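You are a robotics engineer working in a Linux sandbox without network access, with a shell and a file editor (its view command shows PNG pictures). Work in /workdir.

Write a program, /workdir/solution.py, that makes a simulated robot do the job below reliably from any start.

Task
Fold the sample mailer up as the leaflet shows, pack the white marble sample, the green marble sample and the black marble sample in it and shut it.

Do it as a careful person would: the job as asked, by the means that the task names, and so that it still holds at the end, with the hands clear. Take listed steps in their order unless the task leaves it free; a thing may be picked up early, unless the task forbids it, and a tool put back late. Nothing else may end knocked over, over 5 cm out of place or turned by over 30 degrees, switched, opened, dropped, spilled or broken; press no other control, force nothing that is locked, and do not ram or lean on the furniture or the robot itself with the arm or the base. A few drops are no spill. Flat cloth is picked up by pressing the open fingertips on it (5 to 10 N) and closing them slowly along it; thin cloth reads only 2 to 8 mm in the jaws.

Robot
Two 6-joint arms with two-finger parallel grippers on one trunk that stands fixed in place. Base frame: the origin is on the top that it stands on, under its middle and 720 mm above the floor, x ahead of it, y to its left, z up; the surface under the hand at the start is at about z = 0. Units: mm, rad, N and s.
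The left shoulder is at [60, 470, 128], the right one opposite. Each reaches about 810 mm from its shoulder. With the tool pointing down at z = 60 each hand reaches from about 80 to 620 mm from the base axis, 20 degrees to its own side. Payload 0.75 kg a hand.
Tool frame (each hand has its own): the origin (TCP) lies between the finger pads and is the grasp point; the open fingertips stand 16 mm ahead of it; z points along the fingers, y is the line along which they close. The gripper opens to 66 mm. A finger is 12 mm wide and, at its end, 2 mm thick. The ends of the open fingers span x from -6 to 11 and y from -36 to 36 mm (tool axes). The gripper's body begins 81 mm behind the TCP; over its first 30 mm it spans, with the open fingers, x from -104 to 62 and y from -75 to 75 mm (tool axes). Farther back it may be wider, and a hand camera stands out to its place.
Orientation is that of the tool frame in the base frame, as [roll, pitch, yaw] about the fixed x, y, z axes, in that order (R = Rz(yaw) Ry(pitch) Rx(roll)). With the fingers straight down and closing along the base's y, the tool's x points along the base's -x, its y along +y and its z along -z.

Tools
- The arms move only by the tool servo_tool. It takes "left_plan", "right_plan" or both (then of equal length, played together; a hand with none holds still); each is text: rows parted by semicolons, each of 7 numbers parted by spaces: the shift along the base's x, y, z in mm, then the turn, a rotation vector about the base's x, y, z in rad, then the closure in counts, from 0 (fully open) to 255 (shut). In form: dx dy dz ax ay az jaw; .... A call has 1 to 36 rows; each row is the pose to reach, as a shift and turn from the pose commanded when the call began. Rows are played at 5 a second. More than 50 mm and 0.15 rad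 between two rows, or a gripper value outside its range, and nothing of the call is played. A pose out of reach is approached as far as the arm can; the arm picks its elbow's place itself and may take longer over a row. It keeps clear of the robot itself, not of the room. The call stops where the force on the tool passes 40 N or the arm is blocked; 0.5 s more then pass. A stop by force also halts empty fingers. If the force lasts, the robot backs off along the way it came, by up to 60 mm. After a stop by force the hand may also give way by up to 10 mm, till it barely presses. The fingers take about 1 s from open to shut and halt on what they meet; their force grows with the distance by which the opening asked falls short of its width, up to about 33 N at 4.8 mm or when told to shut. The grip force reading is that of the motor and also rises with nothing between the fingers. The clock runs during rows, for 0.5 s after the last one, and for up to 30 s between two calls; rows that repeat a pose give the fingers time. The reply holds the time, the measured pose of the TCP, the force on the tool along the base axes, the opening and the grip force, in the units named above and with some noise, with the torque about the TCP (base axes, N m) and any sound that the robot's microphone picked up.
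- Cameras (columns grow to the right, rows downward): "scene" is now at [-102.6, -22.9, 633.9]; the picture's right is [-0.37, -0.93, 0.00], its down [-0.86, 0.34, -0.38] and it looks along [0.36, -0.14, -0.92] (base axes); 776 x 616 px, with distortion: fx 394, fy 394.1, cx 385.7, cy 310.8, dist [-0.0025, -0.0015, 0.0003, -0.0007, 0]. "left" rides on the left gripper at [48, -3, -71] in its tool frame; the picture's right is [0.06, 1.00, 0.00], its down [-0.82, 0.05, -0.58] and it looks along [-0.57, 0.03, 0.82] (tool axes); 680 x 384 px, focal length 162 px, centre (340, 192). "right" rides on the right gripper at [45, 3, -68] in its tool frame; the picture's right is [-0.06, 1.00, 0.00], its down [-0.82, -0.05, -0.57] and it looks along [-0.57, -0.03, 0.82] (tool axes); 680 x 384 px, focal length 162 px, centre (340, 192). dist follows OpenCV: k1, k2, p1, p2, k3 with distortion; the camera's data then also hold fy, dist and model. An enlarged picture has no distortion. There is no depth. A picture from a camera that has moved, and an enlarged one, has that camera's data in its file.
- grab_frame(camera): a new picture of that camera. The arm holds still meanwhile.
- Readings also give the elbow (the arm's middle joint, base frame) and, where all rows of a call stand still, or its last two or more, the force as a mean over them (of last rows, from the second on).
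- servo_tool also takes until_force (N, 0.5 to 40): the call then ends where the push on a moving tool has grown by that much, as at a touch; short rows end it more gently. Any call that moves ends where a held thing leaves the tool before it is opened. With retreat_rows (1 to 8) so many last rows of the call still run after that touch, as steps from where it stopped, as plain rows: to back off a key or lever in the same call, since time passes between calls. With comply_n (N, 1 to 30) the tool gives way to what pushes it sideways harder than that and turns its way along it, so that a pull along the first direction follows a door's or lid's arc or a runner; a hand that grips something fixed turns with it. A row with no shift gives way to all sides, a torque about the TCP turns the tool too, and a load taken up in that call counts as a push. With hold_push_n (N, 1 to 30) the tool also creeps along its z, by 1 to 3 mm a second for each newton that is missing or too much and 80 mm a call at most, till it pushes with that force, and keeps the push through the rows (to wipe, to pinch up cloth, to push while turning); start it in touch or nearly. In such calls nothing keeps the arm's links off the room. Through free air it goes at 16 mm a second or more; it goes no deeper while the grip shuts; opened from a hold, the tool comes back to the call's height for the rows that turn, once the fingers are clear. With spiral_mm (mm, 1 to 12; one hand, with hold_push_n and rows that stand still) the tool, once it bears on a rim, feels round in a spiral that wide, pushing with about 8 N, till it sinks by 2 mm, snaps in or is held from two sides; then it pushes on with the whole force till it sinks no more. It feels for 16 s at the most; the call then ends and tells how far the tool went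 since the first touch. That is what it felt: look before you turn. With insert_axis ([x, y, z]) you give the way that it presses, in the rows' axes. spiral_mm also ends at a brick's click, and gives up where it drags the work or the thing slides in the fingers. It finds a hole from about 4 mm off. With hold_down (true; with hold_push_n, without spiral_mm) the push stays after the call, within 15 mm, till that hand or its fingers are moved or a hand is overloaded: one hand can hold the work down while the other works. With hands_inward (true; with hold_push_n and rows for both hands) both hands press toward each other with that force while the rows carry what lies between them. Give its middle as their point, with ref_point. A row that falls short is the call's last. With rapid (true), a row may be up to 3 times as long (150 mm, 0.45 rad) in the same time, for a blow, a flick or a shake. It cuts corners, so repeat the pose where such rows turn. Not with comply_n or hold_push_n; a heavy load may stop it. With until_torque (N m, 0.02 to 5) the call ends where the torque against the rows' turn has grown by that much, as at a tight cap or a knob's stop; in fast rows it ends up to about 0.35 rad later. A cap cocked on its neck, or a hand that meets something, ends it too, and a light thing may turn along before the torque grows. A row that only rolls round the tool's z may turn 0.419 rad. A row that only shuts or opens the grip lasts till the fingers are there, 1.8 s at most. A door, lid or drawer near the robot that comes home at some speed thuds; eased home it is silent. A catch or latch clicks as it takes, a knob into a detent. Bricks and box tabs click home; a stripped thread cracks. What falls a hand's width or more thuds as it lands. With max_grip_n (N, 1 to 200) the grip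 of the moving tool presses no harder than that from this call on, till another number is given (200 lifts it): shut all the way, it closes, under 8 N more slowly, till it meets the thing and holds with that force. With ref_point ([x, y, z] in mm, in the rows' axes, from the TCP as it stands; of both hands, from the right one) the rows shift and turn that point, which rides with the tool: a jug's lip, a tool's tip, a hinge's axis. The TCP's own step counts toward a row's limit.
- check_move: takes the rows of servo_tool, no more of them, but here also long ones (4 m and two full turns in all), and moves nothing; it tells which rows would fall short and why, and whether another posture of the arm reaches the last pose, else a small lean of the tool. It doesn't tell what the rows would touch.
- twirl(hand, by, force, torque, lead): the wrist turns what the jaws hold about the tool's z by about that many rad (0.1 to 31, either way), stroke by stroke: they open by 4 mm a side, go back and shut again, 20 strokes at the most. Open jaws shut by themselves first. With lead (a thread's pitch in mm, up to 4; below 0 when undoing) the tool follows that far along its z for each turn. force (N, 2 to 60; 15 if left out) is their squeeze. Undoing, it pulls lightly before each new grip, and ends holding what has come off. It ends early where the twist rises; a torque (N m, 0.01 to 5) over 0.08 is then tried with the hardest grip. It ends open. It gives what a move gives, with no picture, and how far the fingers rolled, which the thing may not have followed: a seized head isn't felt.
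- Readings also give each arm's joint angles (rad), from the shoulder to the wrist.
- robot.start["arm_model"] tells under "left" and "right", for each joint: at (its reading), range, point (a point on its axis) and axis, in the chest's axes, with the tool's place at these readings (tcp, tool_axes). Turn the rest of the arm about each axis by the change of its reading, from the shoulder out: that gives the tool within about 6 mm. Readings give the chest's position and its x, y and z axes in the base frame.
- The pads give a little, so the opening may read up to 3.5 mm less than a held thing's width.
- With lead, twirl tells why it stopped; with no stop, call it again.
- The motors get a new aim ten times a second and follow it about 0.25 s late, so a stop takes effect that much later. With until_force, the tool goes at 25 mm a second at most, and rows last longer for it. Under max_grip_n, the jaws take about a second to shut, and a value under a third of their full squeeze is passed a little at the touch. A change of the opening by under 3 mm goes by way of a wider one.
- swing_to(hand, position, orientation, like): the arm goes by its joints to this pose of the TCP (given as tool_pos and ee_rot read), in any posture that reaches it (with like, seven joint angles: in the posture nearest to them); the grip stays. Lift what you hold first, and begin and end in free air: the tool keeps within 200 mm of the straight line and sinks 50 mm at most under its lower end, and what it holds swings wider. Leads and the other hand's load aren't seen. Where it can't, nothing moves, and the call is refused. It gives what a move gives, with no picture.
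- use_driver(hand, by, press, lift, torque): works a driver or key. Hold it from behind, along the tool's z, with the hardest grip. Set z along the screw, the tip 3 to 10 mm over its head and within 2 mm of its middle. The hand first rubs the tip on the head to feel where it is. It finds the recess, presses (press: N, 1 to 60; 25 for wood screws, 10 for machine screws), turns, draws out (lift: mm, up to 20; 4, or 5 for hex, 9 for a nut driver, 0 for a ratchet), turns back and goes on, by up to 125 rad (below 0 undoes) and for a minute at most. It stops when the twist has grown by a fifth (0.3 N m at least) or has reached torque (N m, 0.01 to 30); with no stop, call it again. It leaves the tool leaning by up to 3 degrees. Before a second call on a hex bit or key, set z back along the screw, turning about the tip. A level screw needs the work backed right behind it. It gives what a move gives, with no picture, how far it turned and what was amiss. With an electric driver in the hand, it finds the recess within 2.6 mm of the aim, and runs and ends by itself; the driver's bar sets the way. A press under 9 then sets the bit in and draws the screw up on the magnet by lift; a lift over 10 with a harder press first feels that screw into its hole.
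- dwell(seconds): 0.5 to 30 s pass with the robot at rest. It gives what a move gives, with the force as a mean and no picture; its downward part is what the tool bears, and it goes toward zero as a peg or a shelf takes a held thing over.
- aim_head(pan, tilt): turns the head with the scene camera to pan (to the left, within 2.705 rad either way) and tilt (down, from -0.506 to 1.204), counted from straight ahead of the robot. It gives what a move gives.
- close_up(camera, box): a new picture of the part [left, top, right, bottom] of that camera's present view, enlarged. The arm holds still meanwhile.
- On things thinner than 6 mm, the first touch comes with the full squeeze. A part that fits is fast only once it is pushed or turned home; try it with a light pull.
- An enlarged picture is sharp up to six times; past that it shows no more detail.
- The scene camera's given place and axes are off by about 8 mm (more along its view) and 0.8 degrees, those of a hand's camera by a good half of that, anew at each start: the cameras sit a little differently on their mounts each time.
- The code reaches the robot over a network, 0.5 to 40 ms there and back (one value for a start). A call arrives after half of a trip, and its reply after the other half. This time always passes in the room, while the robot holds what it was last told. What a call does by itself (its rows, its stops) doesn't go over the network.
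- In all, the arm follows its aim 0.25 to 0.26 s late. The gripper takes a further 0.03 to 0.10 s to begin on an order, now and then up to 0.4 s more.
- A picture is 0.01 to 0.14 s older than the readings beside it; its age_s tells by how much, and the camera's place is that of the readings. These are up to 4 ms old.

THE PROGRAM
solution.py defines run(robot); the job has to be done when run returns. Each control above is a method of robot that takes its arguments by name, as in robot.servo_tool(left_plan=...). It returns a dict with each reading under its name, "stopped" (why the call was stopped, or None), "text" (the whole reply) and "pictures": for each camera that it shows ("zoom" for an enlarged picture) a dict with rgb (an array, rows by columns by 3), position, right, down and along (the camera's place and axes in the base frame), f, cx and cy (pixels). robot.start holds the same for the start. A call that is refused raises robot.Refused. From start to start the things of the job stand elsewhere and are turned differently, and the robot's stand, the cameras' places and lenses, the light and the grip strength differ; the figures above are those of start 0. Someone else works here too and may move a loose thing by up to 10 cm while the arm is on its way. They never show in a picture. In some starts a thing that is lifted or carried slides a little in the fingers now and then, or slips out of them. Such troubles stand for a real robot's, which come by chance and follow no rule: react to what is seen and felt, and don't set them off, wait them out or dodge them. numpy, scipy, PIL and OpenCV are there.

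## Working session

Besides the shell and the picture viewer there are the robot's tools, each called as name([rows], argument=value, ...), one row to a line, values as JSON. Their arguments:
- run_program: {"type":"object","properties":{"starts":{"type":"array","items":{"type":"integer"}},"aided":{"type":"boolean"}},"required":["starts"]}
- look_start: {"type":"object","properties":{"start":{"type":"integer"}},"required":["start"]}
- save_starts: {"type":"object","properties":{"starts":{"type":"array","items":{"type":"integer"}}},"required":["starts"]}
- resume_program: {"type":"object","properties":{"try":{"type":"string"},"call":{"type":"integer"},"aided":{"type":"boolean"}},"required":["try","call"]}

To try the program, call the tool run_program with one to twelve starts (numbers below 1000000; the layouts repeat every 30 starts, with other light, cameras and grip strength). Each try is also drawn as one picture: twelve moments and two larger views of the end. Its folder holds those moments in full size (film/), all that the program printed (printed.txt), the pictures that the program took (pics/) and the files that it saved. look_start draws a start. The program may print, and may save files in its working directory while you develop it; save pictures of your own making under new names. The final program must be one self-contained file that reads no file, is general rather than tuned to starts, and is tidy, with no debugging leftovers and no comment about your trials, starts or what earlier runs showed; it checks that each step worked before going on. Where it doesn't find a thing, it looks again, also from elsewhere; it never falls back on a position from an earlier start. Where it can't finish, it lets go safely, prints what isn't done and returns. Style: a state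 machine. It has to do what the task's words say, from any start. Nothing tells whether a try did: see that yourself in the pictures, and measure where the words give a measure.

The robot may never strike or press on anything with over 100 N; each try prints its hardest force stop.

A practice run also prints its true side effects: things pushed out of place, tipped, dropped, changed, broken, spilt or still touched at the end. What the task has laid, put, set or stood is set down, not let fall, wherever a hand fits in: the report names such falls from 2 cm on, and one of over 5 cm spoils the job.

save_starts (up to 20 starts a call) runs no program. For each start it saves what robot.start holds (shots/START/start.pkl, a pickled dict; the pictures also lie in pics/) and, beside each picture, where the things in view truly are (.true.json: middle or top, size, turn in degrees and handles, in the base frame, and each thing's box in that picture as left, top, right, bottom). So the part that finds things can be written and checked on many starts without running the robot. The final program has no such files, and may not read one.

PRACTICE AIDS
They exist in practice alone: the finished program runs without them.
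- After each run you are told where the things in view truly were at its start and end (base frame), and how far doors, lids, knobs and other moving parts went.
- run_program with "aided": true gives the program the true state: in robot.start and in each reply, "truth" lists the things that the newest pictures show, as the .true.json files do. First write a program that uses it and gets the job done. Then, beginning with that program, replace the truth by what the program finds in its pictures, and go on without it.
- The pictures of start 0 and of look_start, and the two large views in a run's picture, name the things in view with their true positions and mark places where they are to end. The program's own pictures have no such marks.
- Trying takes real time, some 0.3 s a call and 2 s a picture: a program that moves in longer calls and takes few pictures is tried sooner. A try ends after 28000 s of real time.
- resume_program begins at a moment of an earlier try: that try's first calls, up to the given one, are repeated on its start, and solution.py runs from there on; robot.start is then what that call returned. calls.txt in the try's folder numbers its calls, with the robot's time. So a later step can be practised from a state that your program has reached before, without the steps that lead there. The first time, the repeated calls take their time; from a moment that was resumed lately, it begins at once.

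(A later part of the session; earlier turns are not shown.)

```bash
cd /workdir && ls runs/083_start203 runs/083_start203/film runs/085_start200 runs/085_start200/film; cat dev/mont.py; cat runs/085_start200/log.txt | tail -80
```

```text
runs/083_start203:
calls.txt
film
film.png
pics
printed.txt
solution.py

runs/083_start203/film:
00_0s.png
01_31s.png
02_86s.png
03_126s.png
04_194s.png
05_273s.png
06_410s.png
07_576s.png
08_711s.png
09_834s.png
10_1035s.png
11_1169s.png

runs/085_start200:
calls.txt
film
film.png
log.txt
mark_550.pkl
mark_577.pkl
mark_606.pkl
mark_641.pkl
mark_672.pkl
mark_674.pkl
mark_685.pkl
mark_688.pkl
mark_707.pkl
mark_708.pkl
mark_731.pkl
mark_772.pkl
mark_783.pkl
mark_839.pkl
mark_866.pkl
mark_876.pkl
mark_884.pkl
pics
printed.txt
solution.py
trace.txt

runs/085_start200/film:
00_940s.png
01_1042s.png
02_1097s.png
03_1218s.png
04_1283s.png
05_1400s.png
06_1401s.png
07_1404s.png
08_1405s.png
09_1423s.png
10_1424s.png
11_1504s.png
import sys,glob,cv2,numpy as np
# usage: mont.py cols scale files...
cols=int(sys.argv[1]); sc=float(sys.argv[2]); ims=[]
for f in sys.argv[3:]:
    im=cv2.imread(f)
    if ims and 0: pass
    im=cv2.resize(im,None,fx=sc,fy=sc,interpolation=cv2.INTER_AREA)
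    cv2.putText(im,f.split('/')[-1][:-4],(4,16),0,.55,(0,0,255),2); ims.append(im)
H=max(i.shape[0] for i in ims);W=max(i.shape[1] for i in ims)
ims=[cv2.copyMakeBorder(i,0,H-i.shape[0],0,W-i.shape[1],0) for i in ims]
while len(ims)%cols: ims.append(ims[0]*0)
cv2.imwrite('/workdir/view/a.png',np.vstack([np.hstack(ims[k:k+cols]) for k in range(0,len(ims),cols)]))
#686 t1136   look (209.8 -1.1 1.7) bare 0 b=84
#686 t1136      true (210.0 2.0 2.0) low=90 lwt=80
#687 t1136   grey 0
#688 t1136   grey 0
#688 t1136 STATE tuck_flap cpu 13
#689 t1136   look (209.8 -1.0 1.7) bare 0 l=0 t=-0 lw=-0 rw=-1
#689 t1136      true (210.0 2.0 2.0) low=90 lwt=80
#707 t1175 STATE tuck_flap cpu 14
#708 t1175   look (206.4 -2.1 1.8) bare 0 l=-8 t=48 lw=-4 rw=-4
#708 t1175      true (206.0 1.0 2.0) low=90 lwt=80 rlw=1
#708 t1175 STATE lid cpu 15
#709 t1175   look (206.2 -2.2 1.9) bare 0 l=-8 t=49 lw=-5 rw=-3
#709 t1175      true (206.0 1.0 2.0) low=90 lwt=80 rlw=1
#709 t1175 fold_wings 1 {'right': np.float64(-3.0055556501311096), 'left': np.float64(-5.022487259627424)}
#721 t1205 forced loss
#721 t1205 FAILED check_pinch:1312<fold_wings:1886<lid:1864 the left hand has no hold on the wing
#731 t1219 STATE lid cpu 16
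#732 t1219   look (202.9 -3.7 2.2) bare 6 l=-7 t=45 lw=27 rw=49
#732 t1219      true (203.0 0.0 2.0) lbe=90 llw=29 low=90 lwt=80 rlw=50
#732 t1219 fold_wings 2 {'right': np.float64(49.312163491148105), 'left': np.float64(27.189239120057117)}
#746 t1247 forced loss
#767 t1297   look (266.3 21.9 2.1) bare 5 lw=9 rw=61
#767 t1297      true (235.0 24.0 3.0) bw=83 fw=89 l=-9 llw=1 lwt=80 rbe=90 riw=97 rlw=61 row=90 rwt=82 tf=82
#767 t1297 FAILED check_wings:1956<lower_lid:1927<lid:1865 a wing stands out over its side wall
#772 t1306 STATE lid cpu 18
#773 t1306   grey 5726
#774 t1306   look (235.6 20.0 3.1) bare 33 l=-14 t=101 lw=2 rw=62
#774 t1306      true (235.0 23.0 3.0) lbe=90 lfe=90 liw=99 llw=1 low=90 lwt=80
#783 t1326 STATE lid cpu 19
#784 t1326   grey 7886
#785 t1326   look (215.4 0.6 -0.1) bare 2 l=-13 t=101 lw=-2 rw=62
#785 t1326      true (215.0 4.0 0.0) llw=1 low=90 lwt=80 rlw=61
#785 t1326 fold_wings 3 {'left': np.float64(-1.7506842283896282)}
#818 t1400   look (271.4 -56.0 -12.9) bare 5317 lw=91 rw=43
#818 t1400      true (299.0 -112.0 65.0) bw=83 fw=89 l=-26 lbe=90 liw=99 llw=7 low=90 lwt=80 rbe=90 rlw=60 tf=44
#820 t1400   look (286.5 -63.9 -41.8) bare 1684 lw=52 rw=57
#820 t1400      true (299.0 -112.0 65.0) bw=83 fw=89 l=-26 lbe=90 liw=99 llw=7 low=90 lwt=80 rbe=90 rlw=60 tf=44
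#824 t1403   look (286.3 -63.2 -37.2) bare 1681 lw=48 rw=53
#824 t1403      true (299.0 -112.0 65.0) bw=83 fw=89 l=-26 lbe=90 liw=99 llw=7 low=90 lwt=80 rbe=90 rlw=60 tf=44
#828 t1406   look (288.8 -64.5 -43.5) bare 1891 lw=53 rw=60
#828 t1406      true (299.0 -112.0 65.0) bw=83 fw=89 l=-26 lbe=90 liw=99 llw=7 low=90 lwt=80 rbe=90 rlw=60 tf=44
#829 t1406 FAILED look:1300<check_wings:1954<lower_lid:1927<lid:1865 the mailer is not to be seen
#839 t1422 STATE lid cpu 24
#842 t1423   grey 104
#843 t1423   look (281.5 -58.7 -2.2) bare 4717 l=14 t=-15 lw=76 rw=50
#843 t1423      true (299.0 -112.0 65.0) fw=89 rfe=90 riw=97 row=90 rwt=82
#845 t1423   look (317.5 -82.9 52.5) bare 388 l=-12 t=105 lw=33 rw=73
#845 t1423      true (299.0 -112.0 65.0) fw=89 rfe=90 riw=97 row=90 rwt=82
#851 t1435   look (300.0 -110.9 66.3) bare 0 l=-35 t=46
#851 t1435      true (299.0 -112.0 65.0) bw=83 fw=89 l=-26 lbe=90 liw=99 llw=7 low=90 lwt=80 rlw=60 rwt=82 tf=44
#860 t1459 FAILED check_pinch:1312<grip_front_wall:1662<recentre:1650<lid:1863 the left hand has no hold on the front wall
#866 t1472 STATE lid cpu 27
#867 t1472   grey 22
#868 t1472   look (344.3 -193.4 65.0) bare 2978 l=34 t=5 lw=30 rw=5
#868 t1472      true (334.0 -182.0 88.0) fw=89 liw=99 low=90 lwt=80 rfe=90 tf=44
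#870 t1472   look (461.4 -214.6 -134.5) bare 1273 l=86 t=40 lw=41 rw=50
#870 t1472      true (334.0 -182.0 88.0) fw=89 liw=99 low=90 lwt=80 rfe=90 tf=44
#871 t1477 !! look_from_side:1962<lid:1851 left hand out of reach, approached as far as the arm can: row 11 (row 11: joint 5 at its end (1 is at the shoulder); short by 14.0 mm and 0.035 rad)
#871 t1477 FAILED look_from_side:1962<lid:1851 a hand was stopped: the left hand fell short
#873 t1479 !! let_go:1283 left hand out of reach, approached as far as the arm can: row 1 (row 1: joint 5 at its end (1 is at the shoulder); short by 22.0 mm and 0.017 rad)
#873 t1479 FAILED let_go:1283 a hand was stopped: the left hand fell short
#876 t1484 STATE lid cpu 29
#877 t1484   grey 2066
#878 t1484   look (443.0 -224.8 -117.8) bare 1150 l=84 t=31 lw=58 rw=30
#878 t1484      true (334.0 -182.0 88.0) fw=89 liw=99 low=90 lwt=80 rfe=90 tf=44
#879 t1487 !! look_from_side:1962<lid:1851 left hand out of reach, approached as far as the arm can: row 9 (row 9: joint 5 at its end (1 is at the shoulder); short by 6.0 mm and 0.017 rad)
#879 t1487 FAILED look_from_side:1962<lid:1851 a hand was stopped: the left hand fell short
#881 t1489 !! let_go:1283 left hand out of reach, approached as far as the arm can: row 1 (row 1: joint 5 at its end (1 is at the shoulder); short by 12.0 mm and 0.017 rad)
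#881 t1489 FAILED let_go:1283 a hand was stopped: the left hand fell short
#884 t1494 STATE lid cpu 30
#885 t1494   grey 2560
#886 t1494   look (441.6 -216.0 -111.4) bare 742 l=82 t=47 lw=55 rw=25
#886 t1494      true (334.0 -182.0 88.0) fw=89 liw=99 low=90 lwt=80 rfe=90 tf=44
#887 t1497 !! look_from_side:1962<lid:1851 left hand out of reach, approached as far as the arm can: row 9 (row 9: joint 5 at its end (1 is at the shoulder); short by 6.0 mm and 0.017 rad)
#887 t1497 FAILED look_from_side:1962<lid:1851 a hand was stopped: the left hand fell short
#889 t1499 !! let_go:1283 left hand out of reach, approached as far as the arm can: row 2 (row 2: joint 5 at its end (1 is at the shoulder); short by 22.0 mm and 0.017 rad)
#889 t1499 FAILED let_go:1283 a hand was stopped: the left hand fell short
#892 t1504 END cpu 31
#892 t1504      true (334.0 -182.0 88.0) fw=89 liw=99 low=90 lwt=80 rfe=90 tf=44
#892 t1504 [('(370.0 -185.0 82.0)', 11.0, 0, (np.float64(-2.0), np.float64(-36.0))), ('(292.0 -181.0 -91.0)', 11.0, 0, (np.float64(-0.0), np.float64(42.0))), ('(331.0 -183.0 -93.0)', 11.0, 0, (np.float64(-1.0), np.float64(3.0)))]
```

```bash
cd /workdir && cat dev/r1.py; cat dev/dbg2.py; cat runs/085_start200/printed.txt | tail -60
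```

```text
RESUME = ('077_start200', 548); RESWING = True
N = [0]; _fw = Job.fold_wings; _cpi = Job.check_pinch; _mv = Job.move; _fr = Job.free_wing; LOST = [False]
def fold_wings(s, outside):
    N[0] += 1; LOST[0] = False; log('fold_wings', N[0], outside); _fw(s, outside)
def move(s, **k):
    if sys._getframe(1).f_code.co_name == 'fold_wings' and list(k) == ['left'] and len(k['left']) == 8 and N[0] < 3:
        _fr(s, 'left', 55); _mv(s, linger=4, left=Pose(gap=SHUT)); LOST[0] = True; log('forced loss')
    else: _mv(s, **k)
def check_pinch(s, hand, what):
    if not (LOST[0] and N[0] == 2): _cpi(s, hand, what)
def free_wing(s, hand, a):
    if not (hand == 'left' and LOST[0]): _fr(s, hand, a)
Job.fold_wings = fold_wings; Job.check_pinch = check_pinch; Job.free_wing = free_wing; Job.move = move


# ---- dev only
import pickle, json, time, os, sys, glob, traceback
np.set_printoptions(precision=1, suppress=True, linewidth=220)
_log = open('log.txt', 'a')
Body.n = 0; Body.truth = None; Body.t = 0
def log(*a): print('#%d t%.0f' % (Body.n, Body.t), *a, file=_log, flush=True)
def where():
    f = sys._getframe(2); out = []
    while f:
        if isinstance(f.f_locals.get('self'), Job) and f.f_code.co_name not in ('move', 'travel', 'run', '<lambda>', 'go_home'): out.append('%s:%d' % (f.f_code.co_name, f.f_lineno))
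        f = f.f_back
    return '<'.join(out)
_call = Body.call; _seen = {}
_trace = open('trace.txt', 'a')
def _c(s, control, **k):
    r = _call(s, control, **k); Body.n += 1; Body.t = r.get('time_s', Body.t)
    if r.get('truth'):
        Body.truth = r['truth']
        for t in Body.truth:
            if 'mailer' in t['name'] or 'marble' in t['name']: continue
            c = vec(*t['centre']); L = _seen.setdefault(t['name'], []); k = [i for i, o in enumerate(L) if norm(o - c) < 45]
            if not k: L.append(c)
            elif norm(L[k[0]] - c) > 1.5: log('MOVED', t['name'], L[k[0]], c); L[k[0]] = c
    if control in ('servo_tool', 'swing_to', 'dwell'):
        odd = [l for l in r['text'].split('\n') if not l.startswith(('time_s', 'left_', 'right_', 'left joints', 'right joints', 'chest', 'head', 'stops so far'))]
        if odd: log('!!', where(), ' | '.join(odd)[:230])
    else:
        print('#%d t%.0f %s %s' % (Body.n, Body.t, where(), control), file=_trace, flush=True)
    return r
Body.call = _c
_play = Body.play
def _p(s, rows, *a):
    try: _play(s, rows, *a)
    finally:
        F = Job.it.mailer.frame if Job.it.mailer else Frame()
        print('#%d t%.0f %s' % (Body.n, Body.t, where()), *['| %s %s e%s F%s g%.1f' % (h[0], F.local(x.goal.at), (x.at - x.goal.at) @ F.axes, (x.force @ F.axes).round(), x.gap) for h, x in s.arms.items() if h in rows], file=_trace, flush=True)
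Body.play = _p
def short(name): return ''.join(w[0] for w in name.split())
def true_angles():
    return {''.join(w[0] for w in t['name'].split()[2:]): t['now'] for t in Body.truth or [] if 'now' in t and 'mailer' in t['name']}
def true_box():
    M = [t for t in Body.truth or [] if t['name'] == 'sample mailer']
    return Frame(*M[0]['centre'][:2], M[0]['yaw'] + 90) if M else None
def fr(f): return '(%.1f %.1f %.1f)' % (f.x, f.y, wrap(f.yaw)) if f else '-'
def true_samples():
    M = true_box(); return [(fr(Frame(*t['centre'][:2], t['yaw'])), t['centre'][2], t.get('tilt'), M and tuple(M.local(t['centre'])[:2].round())) for t in Body.truth or [] if t['name'] == 'marble sample']
def tell_truth():
    if Body.truth: log('     true', fr(true_box()), ' '.join('%s=%.0f' % kv for kv in sorted(true_angles().items()) if abs(kv[1]) > .5))
_fit = fit_mailer
def fit_mailer(chart, mailer, creases, *a):
    m, bare = _fit(chart, mailer, creases, *a)
    log('  look', fr(m.frame), 'bare %.0f' % bare, ' '.join('%s=%.0f' % (short(k), m.angles[k]) for k in creases)); tell_truth()
    return m, bare
_find = find_samples
def find_samples(chart, *a):
    r = _find(chart, *a); log('  samples', *['%s %.2f %s' % (c, f, fr(p)) for f, c, p in r if f > .55])
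    if Body.truth: log('     true', *[x[0] for x in true_samples()])
    return r
_cal = calibrate
def calibrate(arm, S):
    m = _cal(arm, S)
    if len(S) >= 6: log('  cal', arm.hand, len(S), 'miss %.2f' % m, arm.joint_error * 1e3, arm.shift)
    return m
_finit = Failed.__init__
def _fi(s, *a): _finit(s, *a); log('FAILED', where(), *a)
Failed.__init__ = _fi
KINDS = ('Job', 'Body', 'Arm', 'Pose', 'Frame', 'View', 'Mailer', 'Room', 'Eyes')
def _plain(o):
    if type(o).__name__ in KINDS: return ('@', type(o).__name__, _plain({k: v for k, v in o.__dict__.items() if k not in ('robot', 'states') and not (type(o).__name__ == 'Eyes' and k == 'body') and not (type(o).__name__ == 'Job' and k == 'arms')}))
    if isinstance(o, dict): return {k: _plain(v) for k, v in o.items()}
    if isinstance(o, list): return [_plain(v) for v in o]
    if isinstance(o, tuple): return tuple(_plain(v) for v in o)
    return o
def _rich(o):
    if isinstance(o, tuple) and len(o) == 3 and isinstance(o[0], str) and o[0] == '@':
        x = object.__new__(globals()[o[1]]); x.__dict__.update(_rich(o[2])); return x
    if isinstance(o, dict): return {k: _rich(v) for k, v in o.items()}
    if isinstance(o, list): return [_rich(v) for v in o]
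    if isinstance(o, tuple): return tuple(_rich(v) for v in o)
    return o
def snap(job, half=125, at=(20, 0, 40)):
    b = job.body; u, v = job.eyes.view.pixels(job.mailer.frame.world(at)); hh = half * 616 / 776
    u = min(max(u, half), 775 - half); v = min(max(v, hh), 615 - hh)
    p = b.call('close_up', camera='scene', box=[int(u - half), int(v - hh), int(u + half), int(v + hh)])['pictures']['zoom']
    cv2.imwrite('z%03d.png' % Body.n, p['rgb'][:, :, ::-1]); tell_truth()
RESWING = False; TRIES = None; RESUME = None; STOP = None; SNAPS = []; WATCH = {}
_move = Job.move
def _m(s, **k):
    _move(s, **k); name = sys._getframe(1).f_code.co_name
    if name in WATCH:
        A = {}
        for cam in WATCH[name][0]:
            if cam == 'zoom':
                u, v = s.eyes.view.pixels(s.mailer.frame.world((10, 0, 40))); p = s.body.call('close_up', camera='scene', box=[int(u - 110), int(v - 87), int(u + 110), int(v + 87)])['pictures']['zoom']
            else: p = s.body.picture(cam)
            A.update(true_angles())
        log('   w', name, sys._getframe(1).f_lineno, ' '.join('%s=%.0f' % (n, A[n]) for n in WATCH[name][1].split() if n in A), *['| %s F%s g%.1f' % (h[0], (x.force @ s.mailer.frame.axes).round(), x.gap) for h, x in s.arms.items() if h in k])
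Job.move = _m
_wait = Body.wait
def _w(s, t):
    _wait(s, t)
    if 'wait' in WATCH:
        A = {}
        for cam in HANDS: s.picture(cam); A.update(true_angles())
        log('   wait', where(), ' '.join('%s=%.0f' % kv for kv in A.items() if abs(kv[1]) > 20))
Body.wait = _w
def _wrap(job, state):
    def entered():
        if state.__name__ == STOP: raise StopIteration
        log('STATE', state.__name__, 'cpu %.0f' % time.process_time())
        pickle.dump((state.__name__, _plain(job)), open('mark_%d.pkl' % Body.n, 'wb'))
        return state()
    entered.__name__ = state.__name__
    return entered
def _snapped(name):
    f = getattr(Job, name)
    def g(s, *a, **k):
        r = f(s, *a, **k); log('  after', name); snap(s); return r
    setattr(Job, name, g)
def run(robot):
    for name in SNAPS: _snapped(name)
    if RESUME:
        folder = glob.glob('/workdir/runs/%s*' % RESUME[0])[0]; Body.n = RESUME[1]
        name, old = pickle.load(open(folder + '/mark_%d.pkl' % Body.n, 'rb')); old = _rich(old)
        class R: start = pickle.load(open('/workdir/shots/29/start.pkl', 'rb'))
        job = Job(R); job.__dict__.update(old.__dict__); job.body.robot = robot; job.eyes.body = job.body; job.arms = job.body.arms
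        if RESWING:
            for h in HANDS: job.body.swing(h, HOME[h])
        job.states = job.states[[s[0].__name__ for s in job.states].index(name):]
    else: job = Job(robot)
    Job.it = job
    job.states = [(_wrap(job, s[0]), s[1] if TRIES is None else TRIES, s[2]) for s in job.states]
    try: job.run()
    except StopIteration: pass
    except Exception: log(traceback.format_exc()); raise
    log('END', 'cpu %.0f' % time.process_time()); tell_truth(); log(true_samples())
_ga = Eyes.grey_area
def _g(s, c):
    a = _ga(s, c); log('  grey %.0f' % a); return a
Eyes.grey_area = _g
Not done: shutting the lid (a hand was stopped: the left hand fell short).
```

View /workdir/runs/083_start203/film.png

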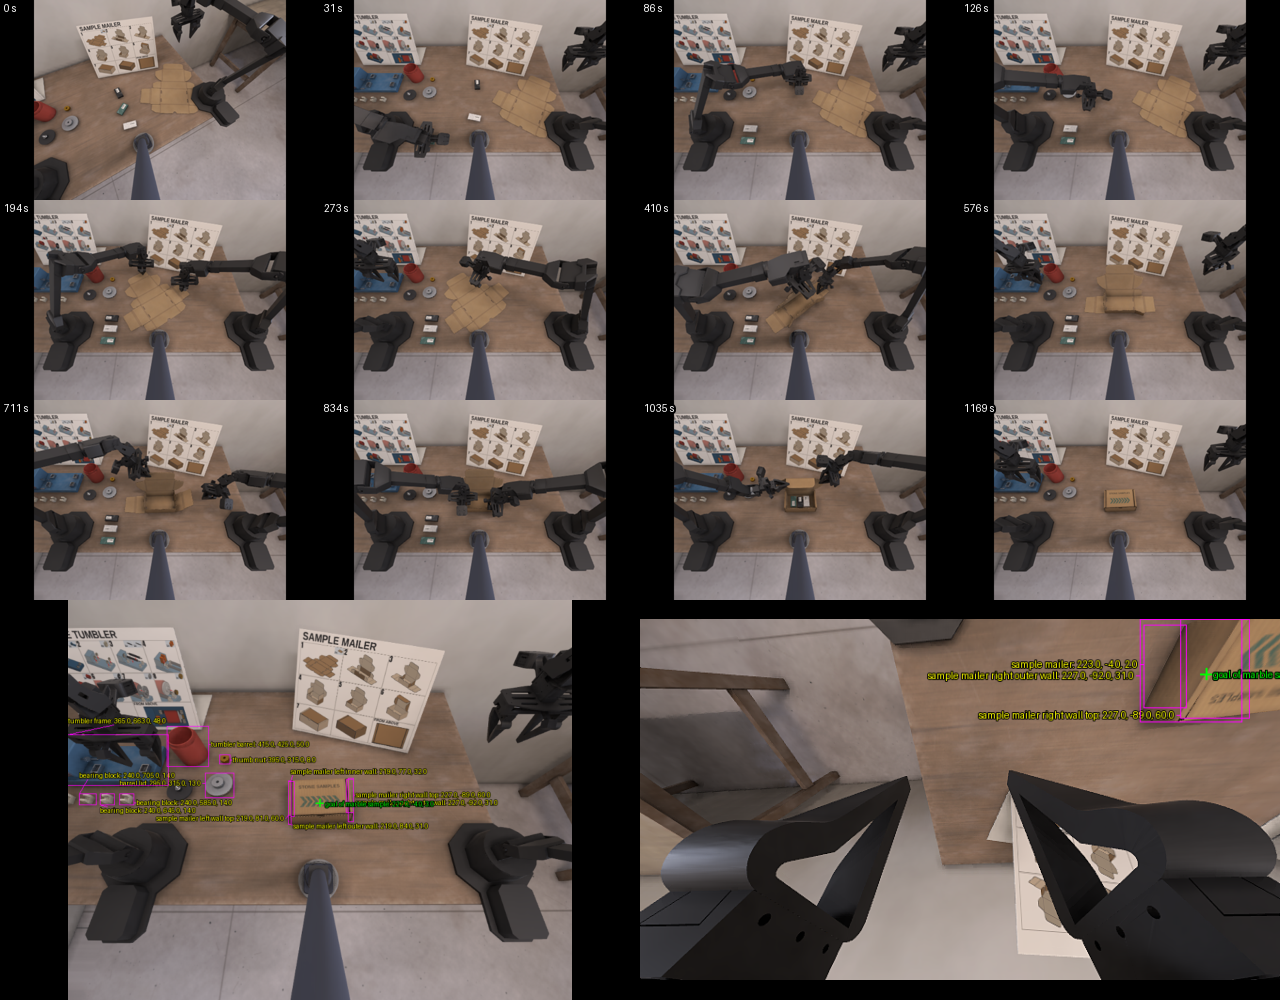

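```bash
cd /workdir && awk -F'[# ]' '$2>=708 && $2<=830' runs/085_start200/trace.txt | cut -c1-230; grep -n "def wing_pose" -A14 src/*.py; grep -n "def fork_pose" -A14 src/*.py; grep -n "def closing_pose" -A14 src/*.py;  grep -n "def backing_pose" -A8 src/*.py
```

```text
#708 t1175 look:1294<tuck_flap:1832 close_up
#709 t1175 look:1294<lid:1849 close_up
#710 t1181 grip_wing:1806<fold_wings:1879<lid:1864 | r [  76.1 -128.9  164. ] e[0.1 0.2 0.7] F[-0.  0.  1.] g43.8
#711 t1182 grip_wing:1807<fold_wings:1879<lid:1864 | r [  68.9 -104.   121.2] e[ 1.1 -0.   0.9] F[1. 1. 2.] g43.8
#712 t1185 grip_wing:1808<fold_wings:1879<lid:1864 | r [  60.4 -104.   122. ] e[ 1.7 -1.5  0.8] F[ 4.  3. -0.] g2.1
#713 t1189 grip_wing:1806<fold_wings:1879<lid:1864 | l [ 63.6 128.8 165.3] e[-0.8 -0.7 -1. ] F[0. 1. 1.] g44.5
#714 t1190 grip_wing:1806<fold_wings:1879<lid:1864 | l [ 63.6 128.8 165.3] e[-0.5  0.1 -0.6] F[ 0. -0. -2.] g44.5
#715 t1191 grip_wing:1807<fold_wings:1879<lid:1864 | l [ 61.4 103.9 122. ] e[ 0.9  0.5 -0.9] F[1. 1. 1.] g44.5
#716 t1193 grip_wing:1808<fold_wings:1879<lid:1864 | l [ 61.4 103.9 122. ] e[ 0.4  0.1 -0.6] F[-0.  0.  1.] g1.9
#717 t1196 fold_wings:1883<lid:1864 | l [ 36.9  92.5 122. ] e[-0.4 -0.3 -0.5] F[-1.  3.  0.] g1.9 | r [ 36.9 -92.5 122. ] e[ 3.1 -1.1  0.9] F[-0. -5.  1.] g2.1
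#718 t1201 fold_wings:1885<lid:1864 | r [ 36.9 -92.5 122. ] e[ 2.4 -1.   1. ] F[2. 1. 0.] g2.1
#719 t1203 free_wing:1813<fold_wings:1885<lid:1864 | l [ 36.9  92.5 122. ] e[-0.5 -0.6  0.1] F[ 2. -4. -0.] g24.1
#720 t1204 free_wing:1814<fold_wings:1885<lid:1864 | l [ 12.3 109.7 174. ] e[ 0.8  1.  -0.1] F[ 0. -0. -2.] g23.9
#721 t1205 fold_wings:1885<lid:1864 | l [ 12.3 109.7 174. ] e[ 0.7 -0.  -1. ] F[-0.  3. -0.] g0.0
#722 t1206 let_go:1283 | l [ 13.  109.7 173. ] e[ 0.2 -0.   0.1] F[ 1. -3.  0.] g18.0
#723 t1207 let_go:1283 | l [-11.6 126.9 224.9] e[0.7 0.4 0.6] F[ 0.  1. -1.] g18.0
#724 t1208 let_go:1283 | l [-10.9 127.3 225.5] e[0.1 0.6 0.6] F[-0.  3. -0.] g18.0
#725 t1211 let_go:1283 | l [ 37.  401.2 200. ] e[-0.3 -0.8 -0.4] F[ 1. -1.  1.] g18.0
#727 t1213 let_go:1283 | r [ 38.1 -93.4 123. ] e[-0.9  0.3  0.4] F[1. 3. 0.] g19.7
#728 t1214 let_go:1283 | r [  13.5 -110.6  175. ] e[ 0.7 -0.3 -0.7] F[-1. -1. -2.] g19.7
#729 t1215 let_go:1283 | r [  14.2 -110.9  174.3] e[ 0.9 -1.   1.1] F[-0. -1. -2.] g19.7
#730 t1218 let_go:1283 | r [  60.1 -420.   230. ] e[-0.8  1.7 -1.5] F[-2.  0. -3.] g19.7
#732 t1219 look:1294<lid:1849 close_up
#733 t1223 grip_wing:1806<fold_wings:1879<lid:1864 | r [  32.3 -110.9  169.2] e[-2.5 -1.1 -4.1] F[-0. -1. -0.] g44.4
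#734 t1224 grip_wing:1806<fold_wings:1879<lid:1864 | r [  32.3 -110.9  169.2] e[2.1 1.6 2.9] F[-1.  1. -2.] g44.4
#735 t1224 grip_wing:1806<fold_wings:1879<lid:1864 | r [  32.3 -110.9  169.2] e[-0.1  1.1  2.3] F[1. 3. 1.] g44.4
#736 t1225 grip_wing:1806<fold_wings:1879<lid:1864 | r [  32.3 -110.9  169.2] e[ 1.  -0.8 -0.4] F[ 0. -1.  1.] g44.4
#737 t1227 grip_wing:1807<fold_wings:1879<lid:1864 | r [ 46.  -94.6 124. ] e[3.1 0.  3.5] F[1. 0. 2.] g44.4
#738 t1229 grip_wing:1808<fold_wings:1879<lid:1864 | r [ 38.5 -94.6 122. ] e[ 3.3 -0.6  4. ] F[2. 3. 0.] g2.1
#739 t1232 grip_wing:1806<fold_wings:1879<lid:1864 | l [ 35.2 123.3 165.3] e[ 0.2 -0.8 -0.8] F[-0.  0.  0.] g44.4
#740 t1234 grip_wing:1807<fold_wings:1879<lid:1864 | l [ 46.7 101.  122. ] e[-0.9  1.4 -0.5] F[ 1. -1.  1.] g44.4
#741 t1235 grip_wing:1808<fold_wings:1879<lid:1864 | l [ 46.7 101.  122. ] e[ 0.6  1.6 -1.3] F[-2.  4. -0.] g1.9
#742 t1238 fold_wings:1883<lid:1864 | l [ 36.9  92.5 122. ] e[ 1.3  1.5 -1.1] F[-0.  4. -0.] g1.9 | r [ 36.9 -92.5 122. ] e[ 3.6 -0.4  3.6] F[-1. -4.  1.] g2.1
#743 t1243 fold_wings:1885<lid:1864 | r [ 36.9 -92.5 122. ] e[ 4.  -0.3  3.9] F[ 2.  3. -0.] g2.1
#744 t1245 free_wing:1813<fold_wings:1885<lid:1864 | l [ 36.9  92.5 122. ] e[ 1.9  0.5 -0.5] F[-0.  3. -0.] g23.9
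#745 t1246 free_wing:1814<fold_wings:1885<lid:1864 | l [ 12.3 109.7 174. ] e[2.6 0.1 1.8] F[ 1.  0. -2.] g23.9
#746 t1247 fold_wings:1885<lid:1864 | l [ 12.3 109.7 174. ] e[ 2.9  1.4 -0.5] F[ 1. -0.  1.] g0.0
#747 t1248 free_wing:1813<fold_wings:1888<lid:1864 | r [ 36.9 -92.5 122. ] e[ 1.8 -0.3  1.5] F[1. 0. 1.] g24.1
#748 t1249 free_wing:1814<fold_wings:1888<lid:1864 | r [  12.3 -109.7  174. ] e[1.  1.8 4. ] F[ 0. -0. -2.] g24.1
#749 t1255 fold_wing_flat:1894<fold_wings:1889<lid:1864 | r [  50. -135.  118.] e[2.2 0.6 3.3] F[0. 0. 2.] g40.3
#750 t1256 fold_wing_flat:1894<fold_wings:1889<lid:1864 | r [  50. -135.  118.] e[0.  1.1 0.3] F[0. 1. 2.] g40.3
#751 t1259 fold_wing_flat:1895<fold_wings:1889<lid:1864 | r [ 50. -45. 118.] e[ 1.4 -2.1 -1.3] F[-2. -4.  1.] g40.3
#752 t1261 fold_wing_flat:1896<fold_wings:1889<lid:1864 | r [ 53. -45. 118.] e[-0.8 -1.  -1.6] F[-3. -4. -0.] g12.0
#753 t1266 fold_wing_flat:1894<fold_wings:1889<lid:1864 | l [ 50. 135. 118.] e[-0.2 -0.4  1. ] F[-1.  0.  2.] g39.8
#754 t1270 fold_wing_flat:1895<fold_wings:1889<lid:1864 | l [ 50.  45. 118.] e[9.1 2.4 2.7] F[-0.  7.  4.] g39.8
#755 t1271 fold_wing_flat:1896<fold_wings:1889<lid:1864 | l [ 53.  45. 118.] e[6.4 0.4 3.3] F[-1.  6.  5.] g12.6
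#756 t1274 free_lid:1901<fold_wings:1890<lid:1864 | r [ 48. -66. 118.] e[ 1.6 -0.2  0.6] F[ 1.  2. -1.] g43.8
#757 t1276 free_lid:1902<fold_wings:1890<lid:1864 | r [  48. -135.  118.] e[0.5 0.7 1.1] F[ 2.  1. -1.] g43.4
#758 t1282 lower_lid:1916<lid:1865 | r [ 56.2 -23.9 215. ] e[ 0.7 -0.4 -0.7] F[-2. -3. -2.] g38.6
#759 t1283 lower_lid:1916<lid:1865 | r [ 57.3  -8.  200.9] e[-2.2  0.5  6.3] F[1. 2. 3.] g38.2
#760 t1284 lower_lid:1916<lid:1865 | r [ 57.3  -8.  200.9] e[ 0.7  0.8 -4.6] F[-2. -2.  3.] g38.1
#761 t1285 lower_lid:1916<lid:1865 | r [ 57.3  -8.  200.9] e[1.6 0.2 0.7] F[2. 5. 2.] g38.5
#762 t1285 lower_lid:1916<lid:1865 | r [ 57.3  -8.  200.9] e[ 0.1 -1.  -0.2] F[-4. -5.  1.] g38.2
#763 t1288 follow:1910<lower_lid:1917<lid:1865 | r [ 41.9  -8.  158.5] e[ 0.4  0.7 16.2] F[-1.  2.  4.] g42.6
#764 t1290 free_lid:1901<lower_lid:1918<lid:1865 | l [ 48.  66. 118.] e[-1.2 -0.6  0.1] F[ 1. -2. -1.] g44.2
#765 t1292 free_lid:1902<lower_lid:1918<lid:1865 | l [ 48. 135. 118.] e[-0.8 -1.5  0.9] F[ 1. -2. -2.] g44.2
#766 t1297 lower_lid:1926<lid:1865 | l [ 42.3 402.4 200. ] e[-0.2  1.3  0.6] F[-0.  1. -2.] g44.2
#767 t1297 look:1294<check_wings:1954<lower_lid:1927<lid:1865 close_up
#768 t1299 let_go:1283 | r [-24.7 -30.9 171.6] e[ 0.6 -0.9  0.6] F[-3. -5.  1.] g60.1
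#769 t1300 let_go:1283 | r [-10.1 -51.3 226. ] e[ 2.4 -2.8 -0.9] F[-0. -1. -2.] g60.5
#770 t1300 let_go:1283 | r [ -7.7 -54.2 225.2] e[ 2.3 -0.7  1.3] F[-1. -0.  1.] g60.5
#771 t1305 let_go:1283 | r [  -2.2 -442.1  230. ] e[ 1.6 -0.3 -0.4] F[2. 0. 2.] g60.5
#773 t1306 marble_between:1752<lid:1846 close_up
#774 t1306 look:1294<lid:1849 close_up
#775 t1311 grip_front_wall:1659<recentre:1650<lid:1863 | r [-61.6 -61.8  82.1] e[-0.4 -0.2 -1.6] F[-0. -0.  1.] g39.9
#776 t1312 grip_front_wall:1659<recentre:1650<lid:1863 | r [-61.6 -61.8  82.1] e[ 0.1 -0.5 -1.3] F[ 0.  1. -2.] g39.9
#777 t1313 grip_front_wall:1659<recentre:1650<lid:1863 | r [-61.6 -61.8  82.1] e[0.1 1.  0.5] F[ 0. -0. -2.] g39.9
#778 t1314 grip_front_wall:1660<recentre:1650<lid:1863 | r [-61.6 -48.   34. ] e[0.9 0.1 0.2] F[0. 1. 1.] g39.9
#779 t1316 grip_front_wall:1661<recentre:1650<lid:1863 | r [-56.6 -48.   34. ] e[-1.3 -0.6 -1.4] F[-2. -4.  0.] g2.2
#780 t1317 recentre:1652<lid:1863 | r [-56.6 -48.   34. ] e[ 1.2  0.3 -1.1] F[ 2.  4. -2.] g2.2
#781 t1320 free_front_wall:1665<recentre:1653<lid:1863 | r [-55.1 -48.   34. ] e[-0.2  0.1  1.4] F[ 0.  1. -2.] g35.7
#782 t1321 free_front_wall:1667<recentre:1653<lid:1863 | r [-55.1 -63.2  86.9] e[ 0.5 -0.7 -0.4] F[-0.  0. -1.] g35.7
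#783 t1326 recentre:1654<lid:1863 | r [  65. -420.  230.] e[-0.4  0.  -1.6] F[-2. -1. -2.] g35.7
#784 t1326 marble_between:1752<lid:1846 close_up
#785 t1326 look:1294<lid:1849 close_up
#786 t1331 fold_wing_flat:1894<fold_wings:1881<lid:1864 | r [  63.2 -135.   118.5] e[-0.6 -0.3  0.5] F[ 1. -0.  2.] g40.5
#787 t1334 fold_wing_flat:1895<fold_wings:1881<lid:1864 | r [ 63.2 -45.  118.5] e[ 1.9 -2.2 -1.8] F[-2. -3.  0.] g40.5
#788 t1337 fold_wing_flat:1896<fold_wings:1881<lid:1864 | r [ 53. -45. 118.] e[ 3.8 -0.9  0.7] F[ 3.  1. -1.] g11.6
#789 t1341 grip_wing:1806<fold_wings:1879<lid:1864 | l [ 60.6 129.  165.3] e[-0.6 -0.   0.6] F[0. 1. 1.] g44.2
#790 t1343 grip_wing:1807<fold_wings:1879<lid:1864 | l [ 59.8 104.  122. ] e[0.9 0.7 0.4] F[ 1. -0.  2.] g44.2
#791 t1344 grip_wing:1808<fold_wings:1879<lid:1864 | l [ 59.8 104.  122. ] e[ 0.5 -0.2 -0. ] F[ 1. -0.  4.] g2.1
#792 t1347 fold_wings:1883<lid:1864 | l [ 36.9  92.5 122. ] e[-1.4 -1.  -0.1] F[-2.  3. -0.] g2.0
#793 t1353 fold_wings:1885<lid:1864 | l [ 36.9  92.5 122. ] e[-1.1 -0.  -0.1] F[ 1. -5.  0.] g2.0
#794 t1354 free_wing:1813<fold_wings:1888<lid:1864 | l [ 36.9  92.5 122. ] e[ 0.1  0.6 -0.4] F[-2.  2. -1.] g24.0
#795 t1355 free_wing:1814<fold_wings:1888<lid:1864 | l [ 12.3 109.7 174. ] e[-0.2  0.   0.2] F[-1.  1. -1.] g24.0
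#796 t1361 fold_wing_flat:1894<fold_wings:1889<lid:1864 | l [ 50. 135. 118.] e[0.9 0.5 2.3] F[-0.  1.  6.] g40.1
#797 t1362 fold_wing_flat:1894<fold_wings:1889<lid:1864 | l [ 50. 135. 118.] e[1.5 1.6 0.4] F[0. 3. 4.] g40.1
#798 t1362 fold_wing_flat:1894<fold_wings:1889<lid:1864 | l [ 50. 135. 118.] e[ 1.2 -0.1  0.4] F[2. 3. 3.] g40.1
#799 t1363 fold_wing_flat:1894<fold_wings:1889<lid:1864 | l [ 50. 135. 118.] e[ 0.2 -0.9  1. ] F[-1.  4.  2.] g40.3
#800 t1366 fold_wing_flat:1895<fold_wings:1889<lid:1864 | l [ 50.  45. 118.] e[3.6 1.6 2.7] F[-2.  4.  3.] g39.8
#801 t1368 fold_wing_flat:1896<fold_wings:1889<lid:1864 | l [ 53.  45. 118.] e[-0.4 -0.5  2. ] F[-1.  2.  0.] g11.1
#802 t1370 free_lid:1901<fold_wings:1890<lid:1864 | r [ 48. -66. 118.] e[0.6 0.1 0.2] F[ 1.  3. -0.] g44.2
#803 t1372 free_lid:1902<fold_wings:1890<lid:1864 | r [  48. -135.  118.] e[0.5 0.6 1.8] F[ 2.  2. -0.] g44.2
#804 t1378 lower_lid:1916<lid:1865 | r [ 56.2 -23.9 215. ] e[-0.4 -0.2 -1.9] F[-2. -3. -2.] g38.0
#805 t1380 lower_lid:1916<lid:1865 | r [ 57.3  -8.  200.9] e[-1.4 -0.1  5.1] F[2. 4. 1.] g38.0
#806 t1380 lower_lid:1916<lid:1865 | r [ 57.3  -8.  200.9] e[ 0.9  0.7 -6.2] F[0. 1. 1.] g38.0
#807 t1381 lower_lid:1916<lid:1865 | r [ 57.3  -8.  200.9] e[-0.6  0.   2.5] F[-1.  0. -1.] g38.0
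#808 t1382 lower_lid:1916<lid:1865 | r [ 57.3  -8.  200.9] e[ 0.7 -0.1  0.9] F[2. 5. 1.] g38.0
#809 t1384 follow:1910<lower_lid:1917<lid:1865 | r [ 41.9  -8.  158.5] e[ 1.  -0.3  2.6] F[2. 4. 1.] g42.1
#810 t1387 free_lid:1901<lower_lid:1918<lid:1865 | l [ 48.  66. 118.] e[-0.7 -0.5  0. ] F[ 1. -3. -1.] g44.2
#811 t1389 free_lid:1902<lower_lid:1918<lid:1865 | l [ 48. 135. 118.] e[-0.9  0.3  0. ] F[ 2. -1. -0.] g44.2
#812 t1390 lower_lid:1922<lid:1865 | l [130. 135. 118.] e[-1.1  1.1 -1.3] F[-2.  1. -0.] g44.2
#813 t1395 lower_lid:1923<lid:1865 | l [87.4 33.8 64.9] e[ 0.8  1.5 -1.2] F[-4.  3.  0.] g0.0
#814 t1396 lower_lid:1923<lid:1865 | l [87.4 33.8 64.9] e[ 0.7  1.1 -1.1] F[-3.  2.  1.] g0.0
#815 t1397 lower_lid:1923<lid:1865 | l [87.4 33.8 64.9] e[ 1.  -0.   1.4] F[ 3. -2. -2.] g0.0
#816 t1398 lower_lid:1923<lid:1865 | l [87.4 33.8 64.9] e[-0.3  0.9 -1.1] F[0. 0. 0.] g0.0
#817 t1400 lower_lid:1924<lid:1865 | l [60.6 15.  42. ] e[ 0.9  1.  -0.8] F[1. 0. 1.] g0.0
#818 t1400 look:1294<check_wings:1954<lower_lid:1927<lid:1865 close_up
#819 t1400 look:1299<check_wings:1954<lower_lid:1927<lid:1865 grab_frame
#820 t1400 look:1294<check_wings:1954<lower_lid:1927<lid:1865 close_up
#821 t1400 look:1299<check_wings:1954<lower_lid:1927<lid:1865 grab_frame
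#822 t1403 look:1294<check_wings:1954<lower_lid:1927<lid:1865 aim_head
#823 t1403 look:1294<check_wings:1954<lower_lid:1927<lid:1865 grab_frame
#824 t1403 look:1294<check_wings:1954<lower_lid:1927<lid:1865 close_up
#825 t1403 look:1299<check_wings:1954<lower_lid:1927<lid:1865 grab_frame
#826 t1406 look:1294<check_wings:1954<lower_lid:1927<lid:1865 aim_head
#827 t1406 look:1294<check_wings:1954<lower_lid:1927<lid:1865 grab_frame
#828 t1406 look:1294<check_wings:1954<lower_lid:1927<lid:1865 close_up
#829 t1406 look:1299<check_wings:1954<lower_lid:1927<lid:1865 grab_frame
#830 t1408 let_go:1283 | l [60.6 16.  40.3] e[ 0.9  0.3 -1.7] F[-2.  1.  1.] g17.8
src/f_moves.py:105:def wing_pose(hand, angle, gap):
src/f_moves.py-106-    """The fingers on both faces of a wing of the upright lid."""
src/f_moves.py-107-    return Pose(beside(hand, LID_AT - 27 * sin(angle), WING_V + 27 * cos(angle), 122),
src/f_moves.py-108-                from_side(hand, 30, -90, angle - 90), gap)
src/f_moves.py-109-
src/f_moves.py-110-
src/f_moves.py-111-def fork_pose(hand, u, v, gap):
src/f_moves.py-112-    """The fingers on both faces of the upright lid, from its side."""
src/f_moves.py-113-    return Pose(beside(hand, u, v, 118), from_side(hand, 60, 90), gap)
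src/f_moves.py-114-
src/f_moves.py-115-
src/f_moves.py-116-def tuck_crease(v, lid):
src/f_moves.py-117-    """The crease between the tuck flap and the lid, which is lowered so far from upright."""
src/f_moves.py-118-    return Crease(LID_AT - LID_LENGTH * sin(lid), v, 180, RIM_Z + LID_LENGTH * cos(lid))
src/f_moves.py-119-
src/f_moves.py:111:def fork_pose(hand, u, v, gap):
src/f_moves.py-112-    """The fingers on both faces of the upright lid, from its side."""
src/f_moves.py-113-    return Pose(beside(hand, u, v, 118), from_side(hand, 60, 90), gap)
src/f_moves.py-114-
src/f_moves.py-115-
src/f_moves.py-116-def tuck_crease(v, lid):
src/f_moves.py-117-    """The crease between the tuck flap and the lid, which is lowered so far from upright."""
src/f_moves.py-118-    return Crease(LID_AT - LID_LENGTH * sin(lid), v, 180, RIM_Z + LID_LENGTH * cos(lid))
src/f_moves.py-119-
src/f_moves.py-120-
src/f_moves.py-121-def flap_pose(lid, tuck, lean):
src/f_moves.py-122-    """The left hand's fingers on both faces of the tuck flap, from its side."""
src/f_moves.py-123-    return Pose(tuck_crease(55, lid).point(26, 90 + lid + tuck), rot_y(-lid - tuck) @ from_side('left', lean, 90))
src/f_moves.py-124-
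src/f_moves.py-125-
src/f_moves.py:130:def closing_pose(lid, tuck, radius, slack=0):
src/f_moves.py-131-    """One of the right hand's fingertips on the lid and the other on the tuck flap, so far from their crease."""
src/f_moves.py-132-    crease, lean = tuck_crease(-8, lid), closing_lean(lid)
src/f_moves.py-133-    on_tuck, across = crease.point(radius, 90 + lid + tuck, -1.5), vec(cos(lean), 0, sin(lean))
src/f_moves.py-134-    normal = -crease.facing(90 + lid)
src/f_moves.py-135-    gap = ((crease.at - on_tuck) @ normal + 1.5) / (across @ normal) + slack
src/f_moves.py-136-    return Pose(on_tuck + gap / 2 * across, rot_y(-lean) @ from_side('right', 20, -90), gap)
src/f_moves.py-137-
src/f_moves.py-138-
src/f_moves.py-139-def backing_pose():
src/f_moves.py-140-    """The left hand's shut fingertips against the outside of the back wall."""
src/f_moves.py-141-    return Pose((WALL_U + 4, 15, 42), leaning(55, -145), SHUT)
src/f_moves.py-142-
src/f_moves.py-143-
src/f_moves.py-144-def pressing_pose(z, force=0):
src/f_moves.py:139:def backing_pose():
src/f_moves.py-140-    """The left hand's shut fingertips against the outside of the back wall."""
src/f_moves.py-141-    return Pose((WALL_U + 4, 15, 42), leaning(55, -145), SHUT)
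src/f_moves.py-142-
src/f_moves.py-143-
src/f_moves.py-144-def pressing_pose(z, force=0):
src/f_moves.py-145-    """The right hand's rear fingertip on the lowered lid; the other is out in front of the mailer."""
src/f_moves.py-146-    return Pose((-53, -8, z), from_side('right', 20, -90), OPEN, -force * UP)
src/f_moves.py-147-
```

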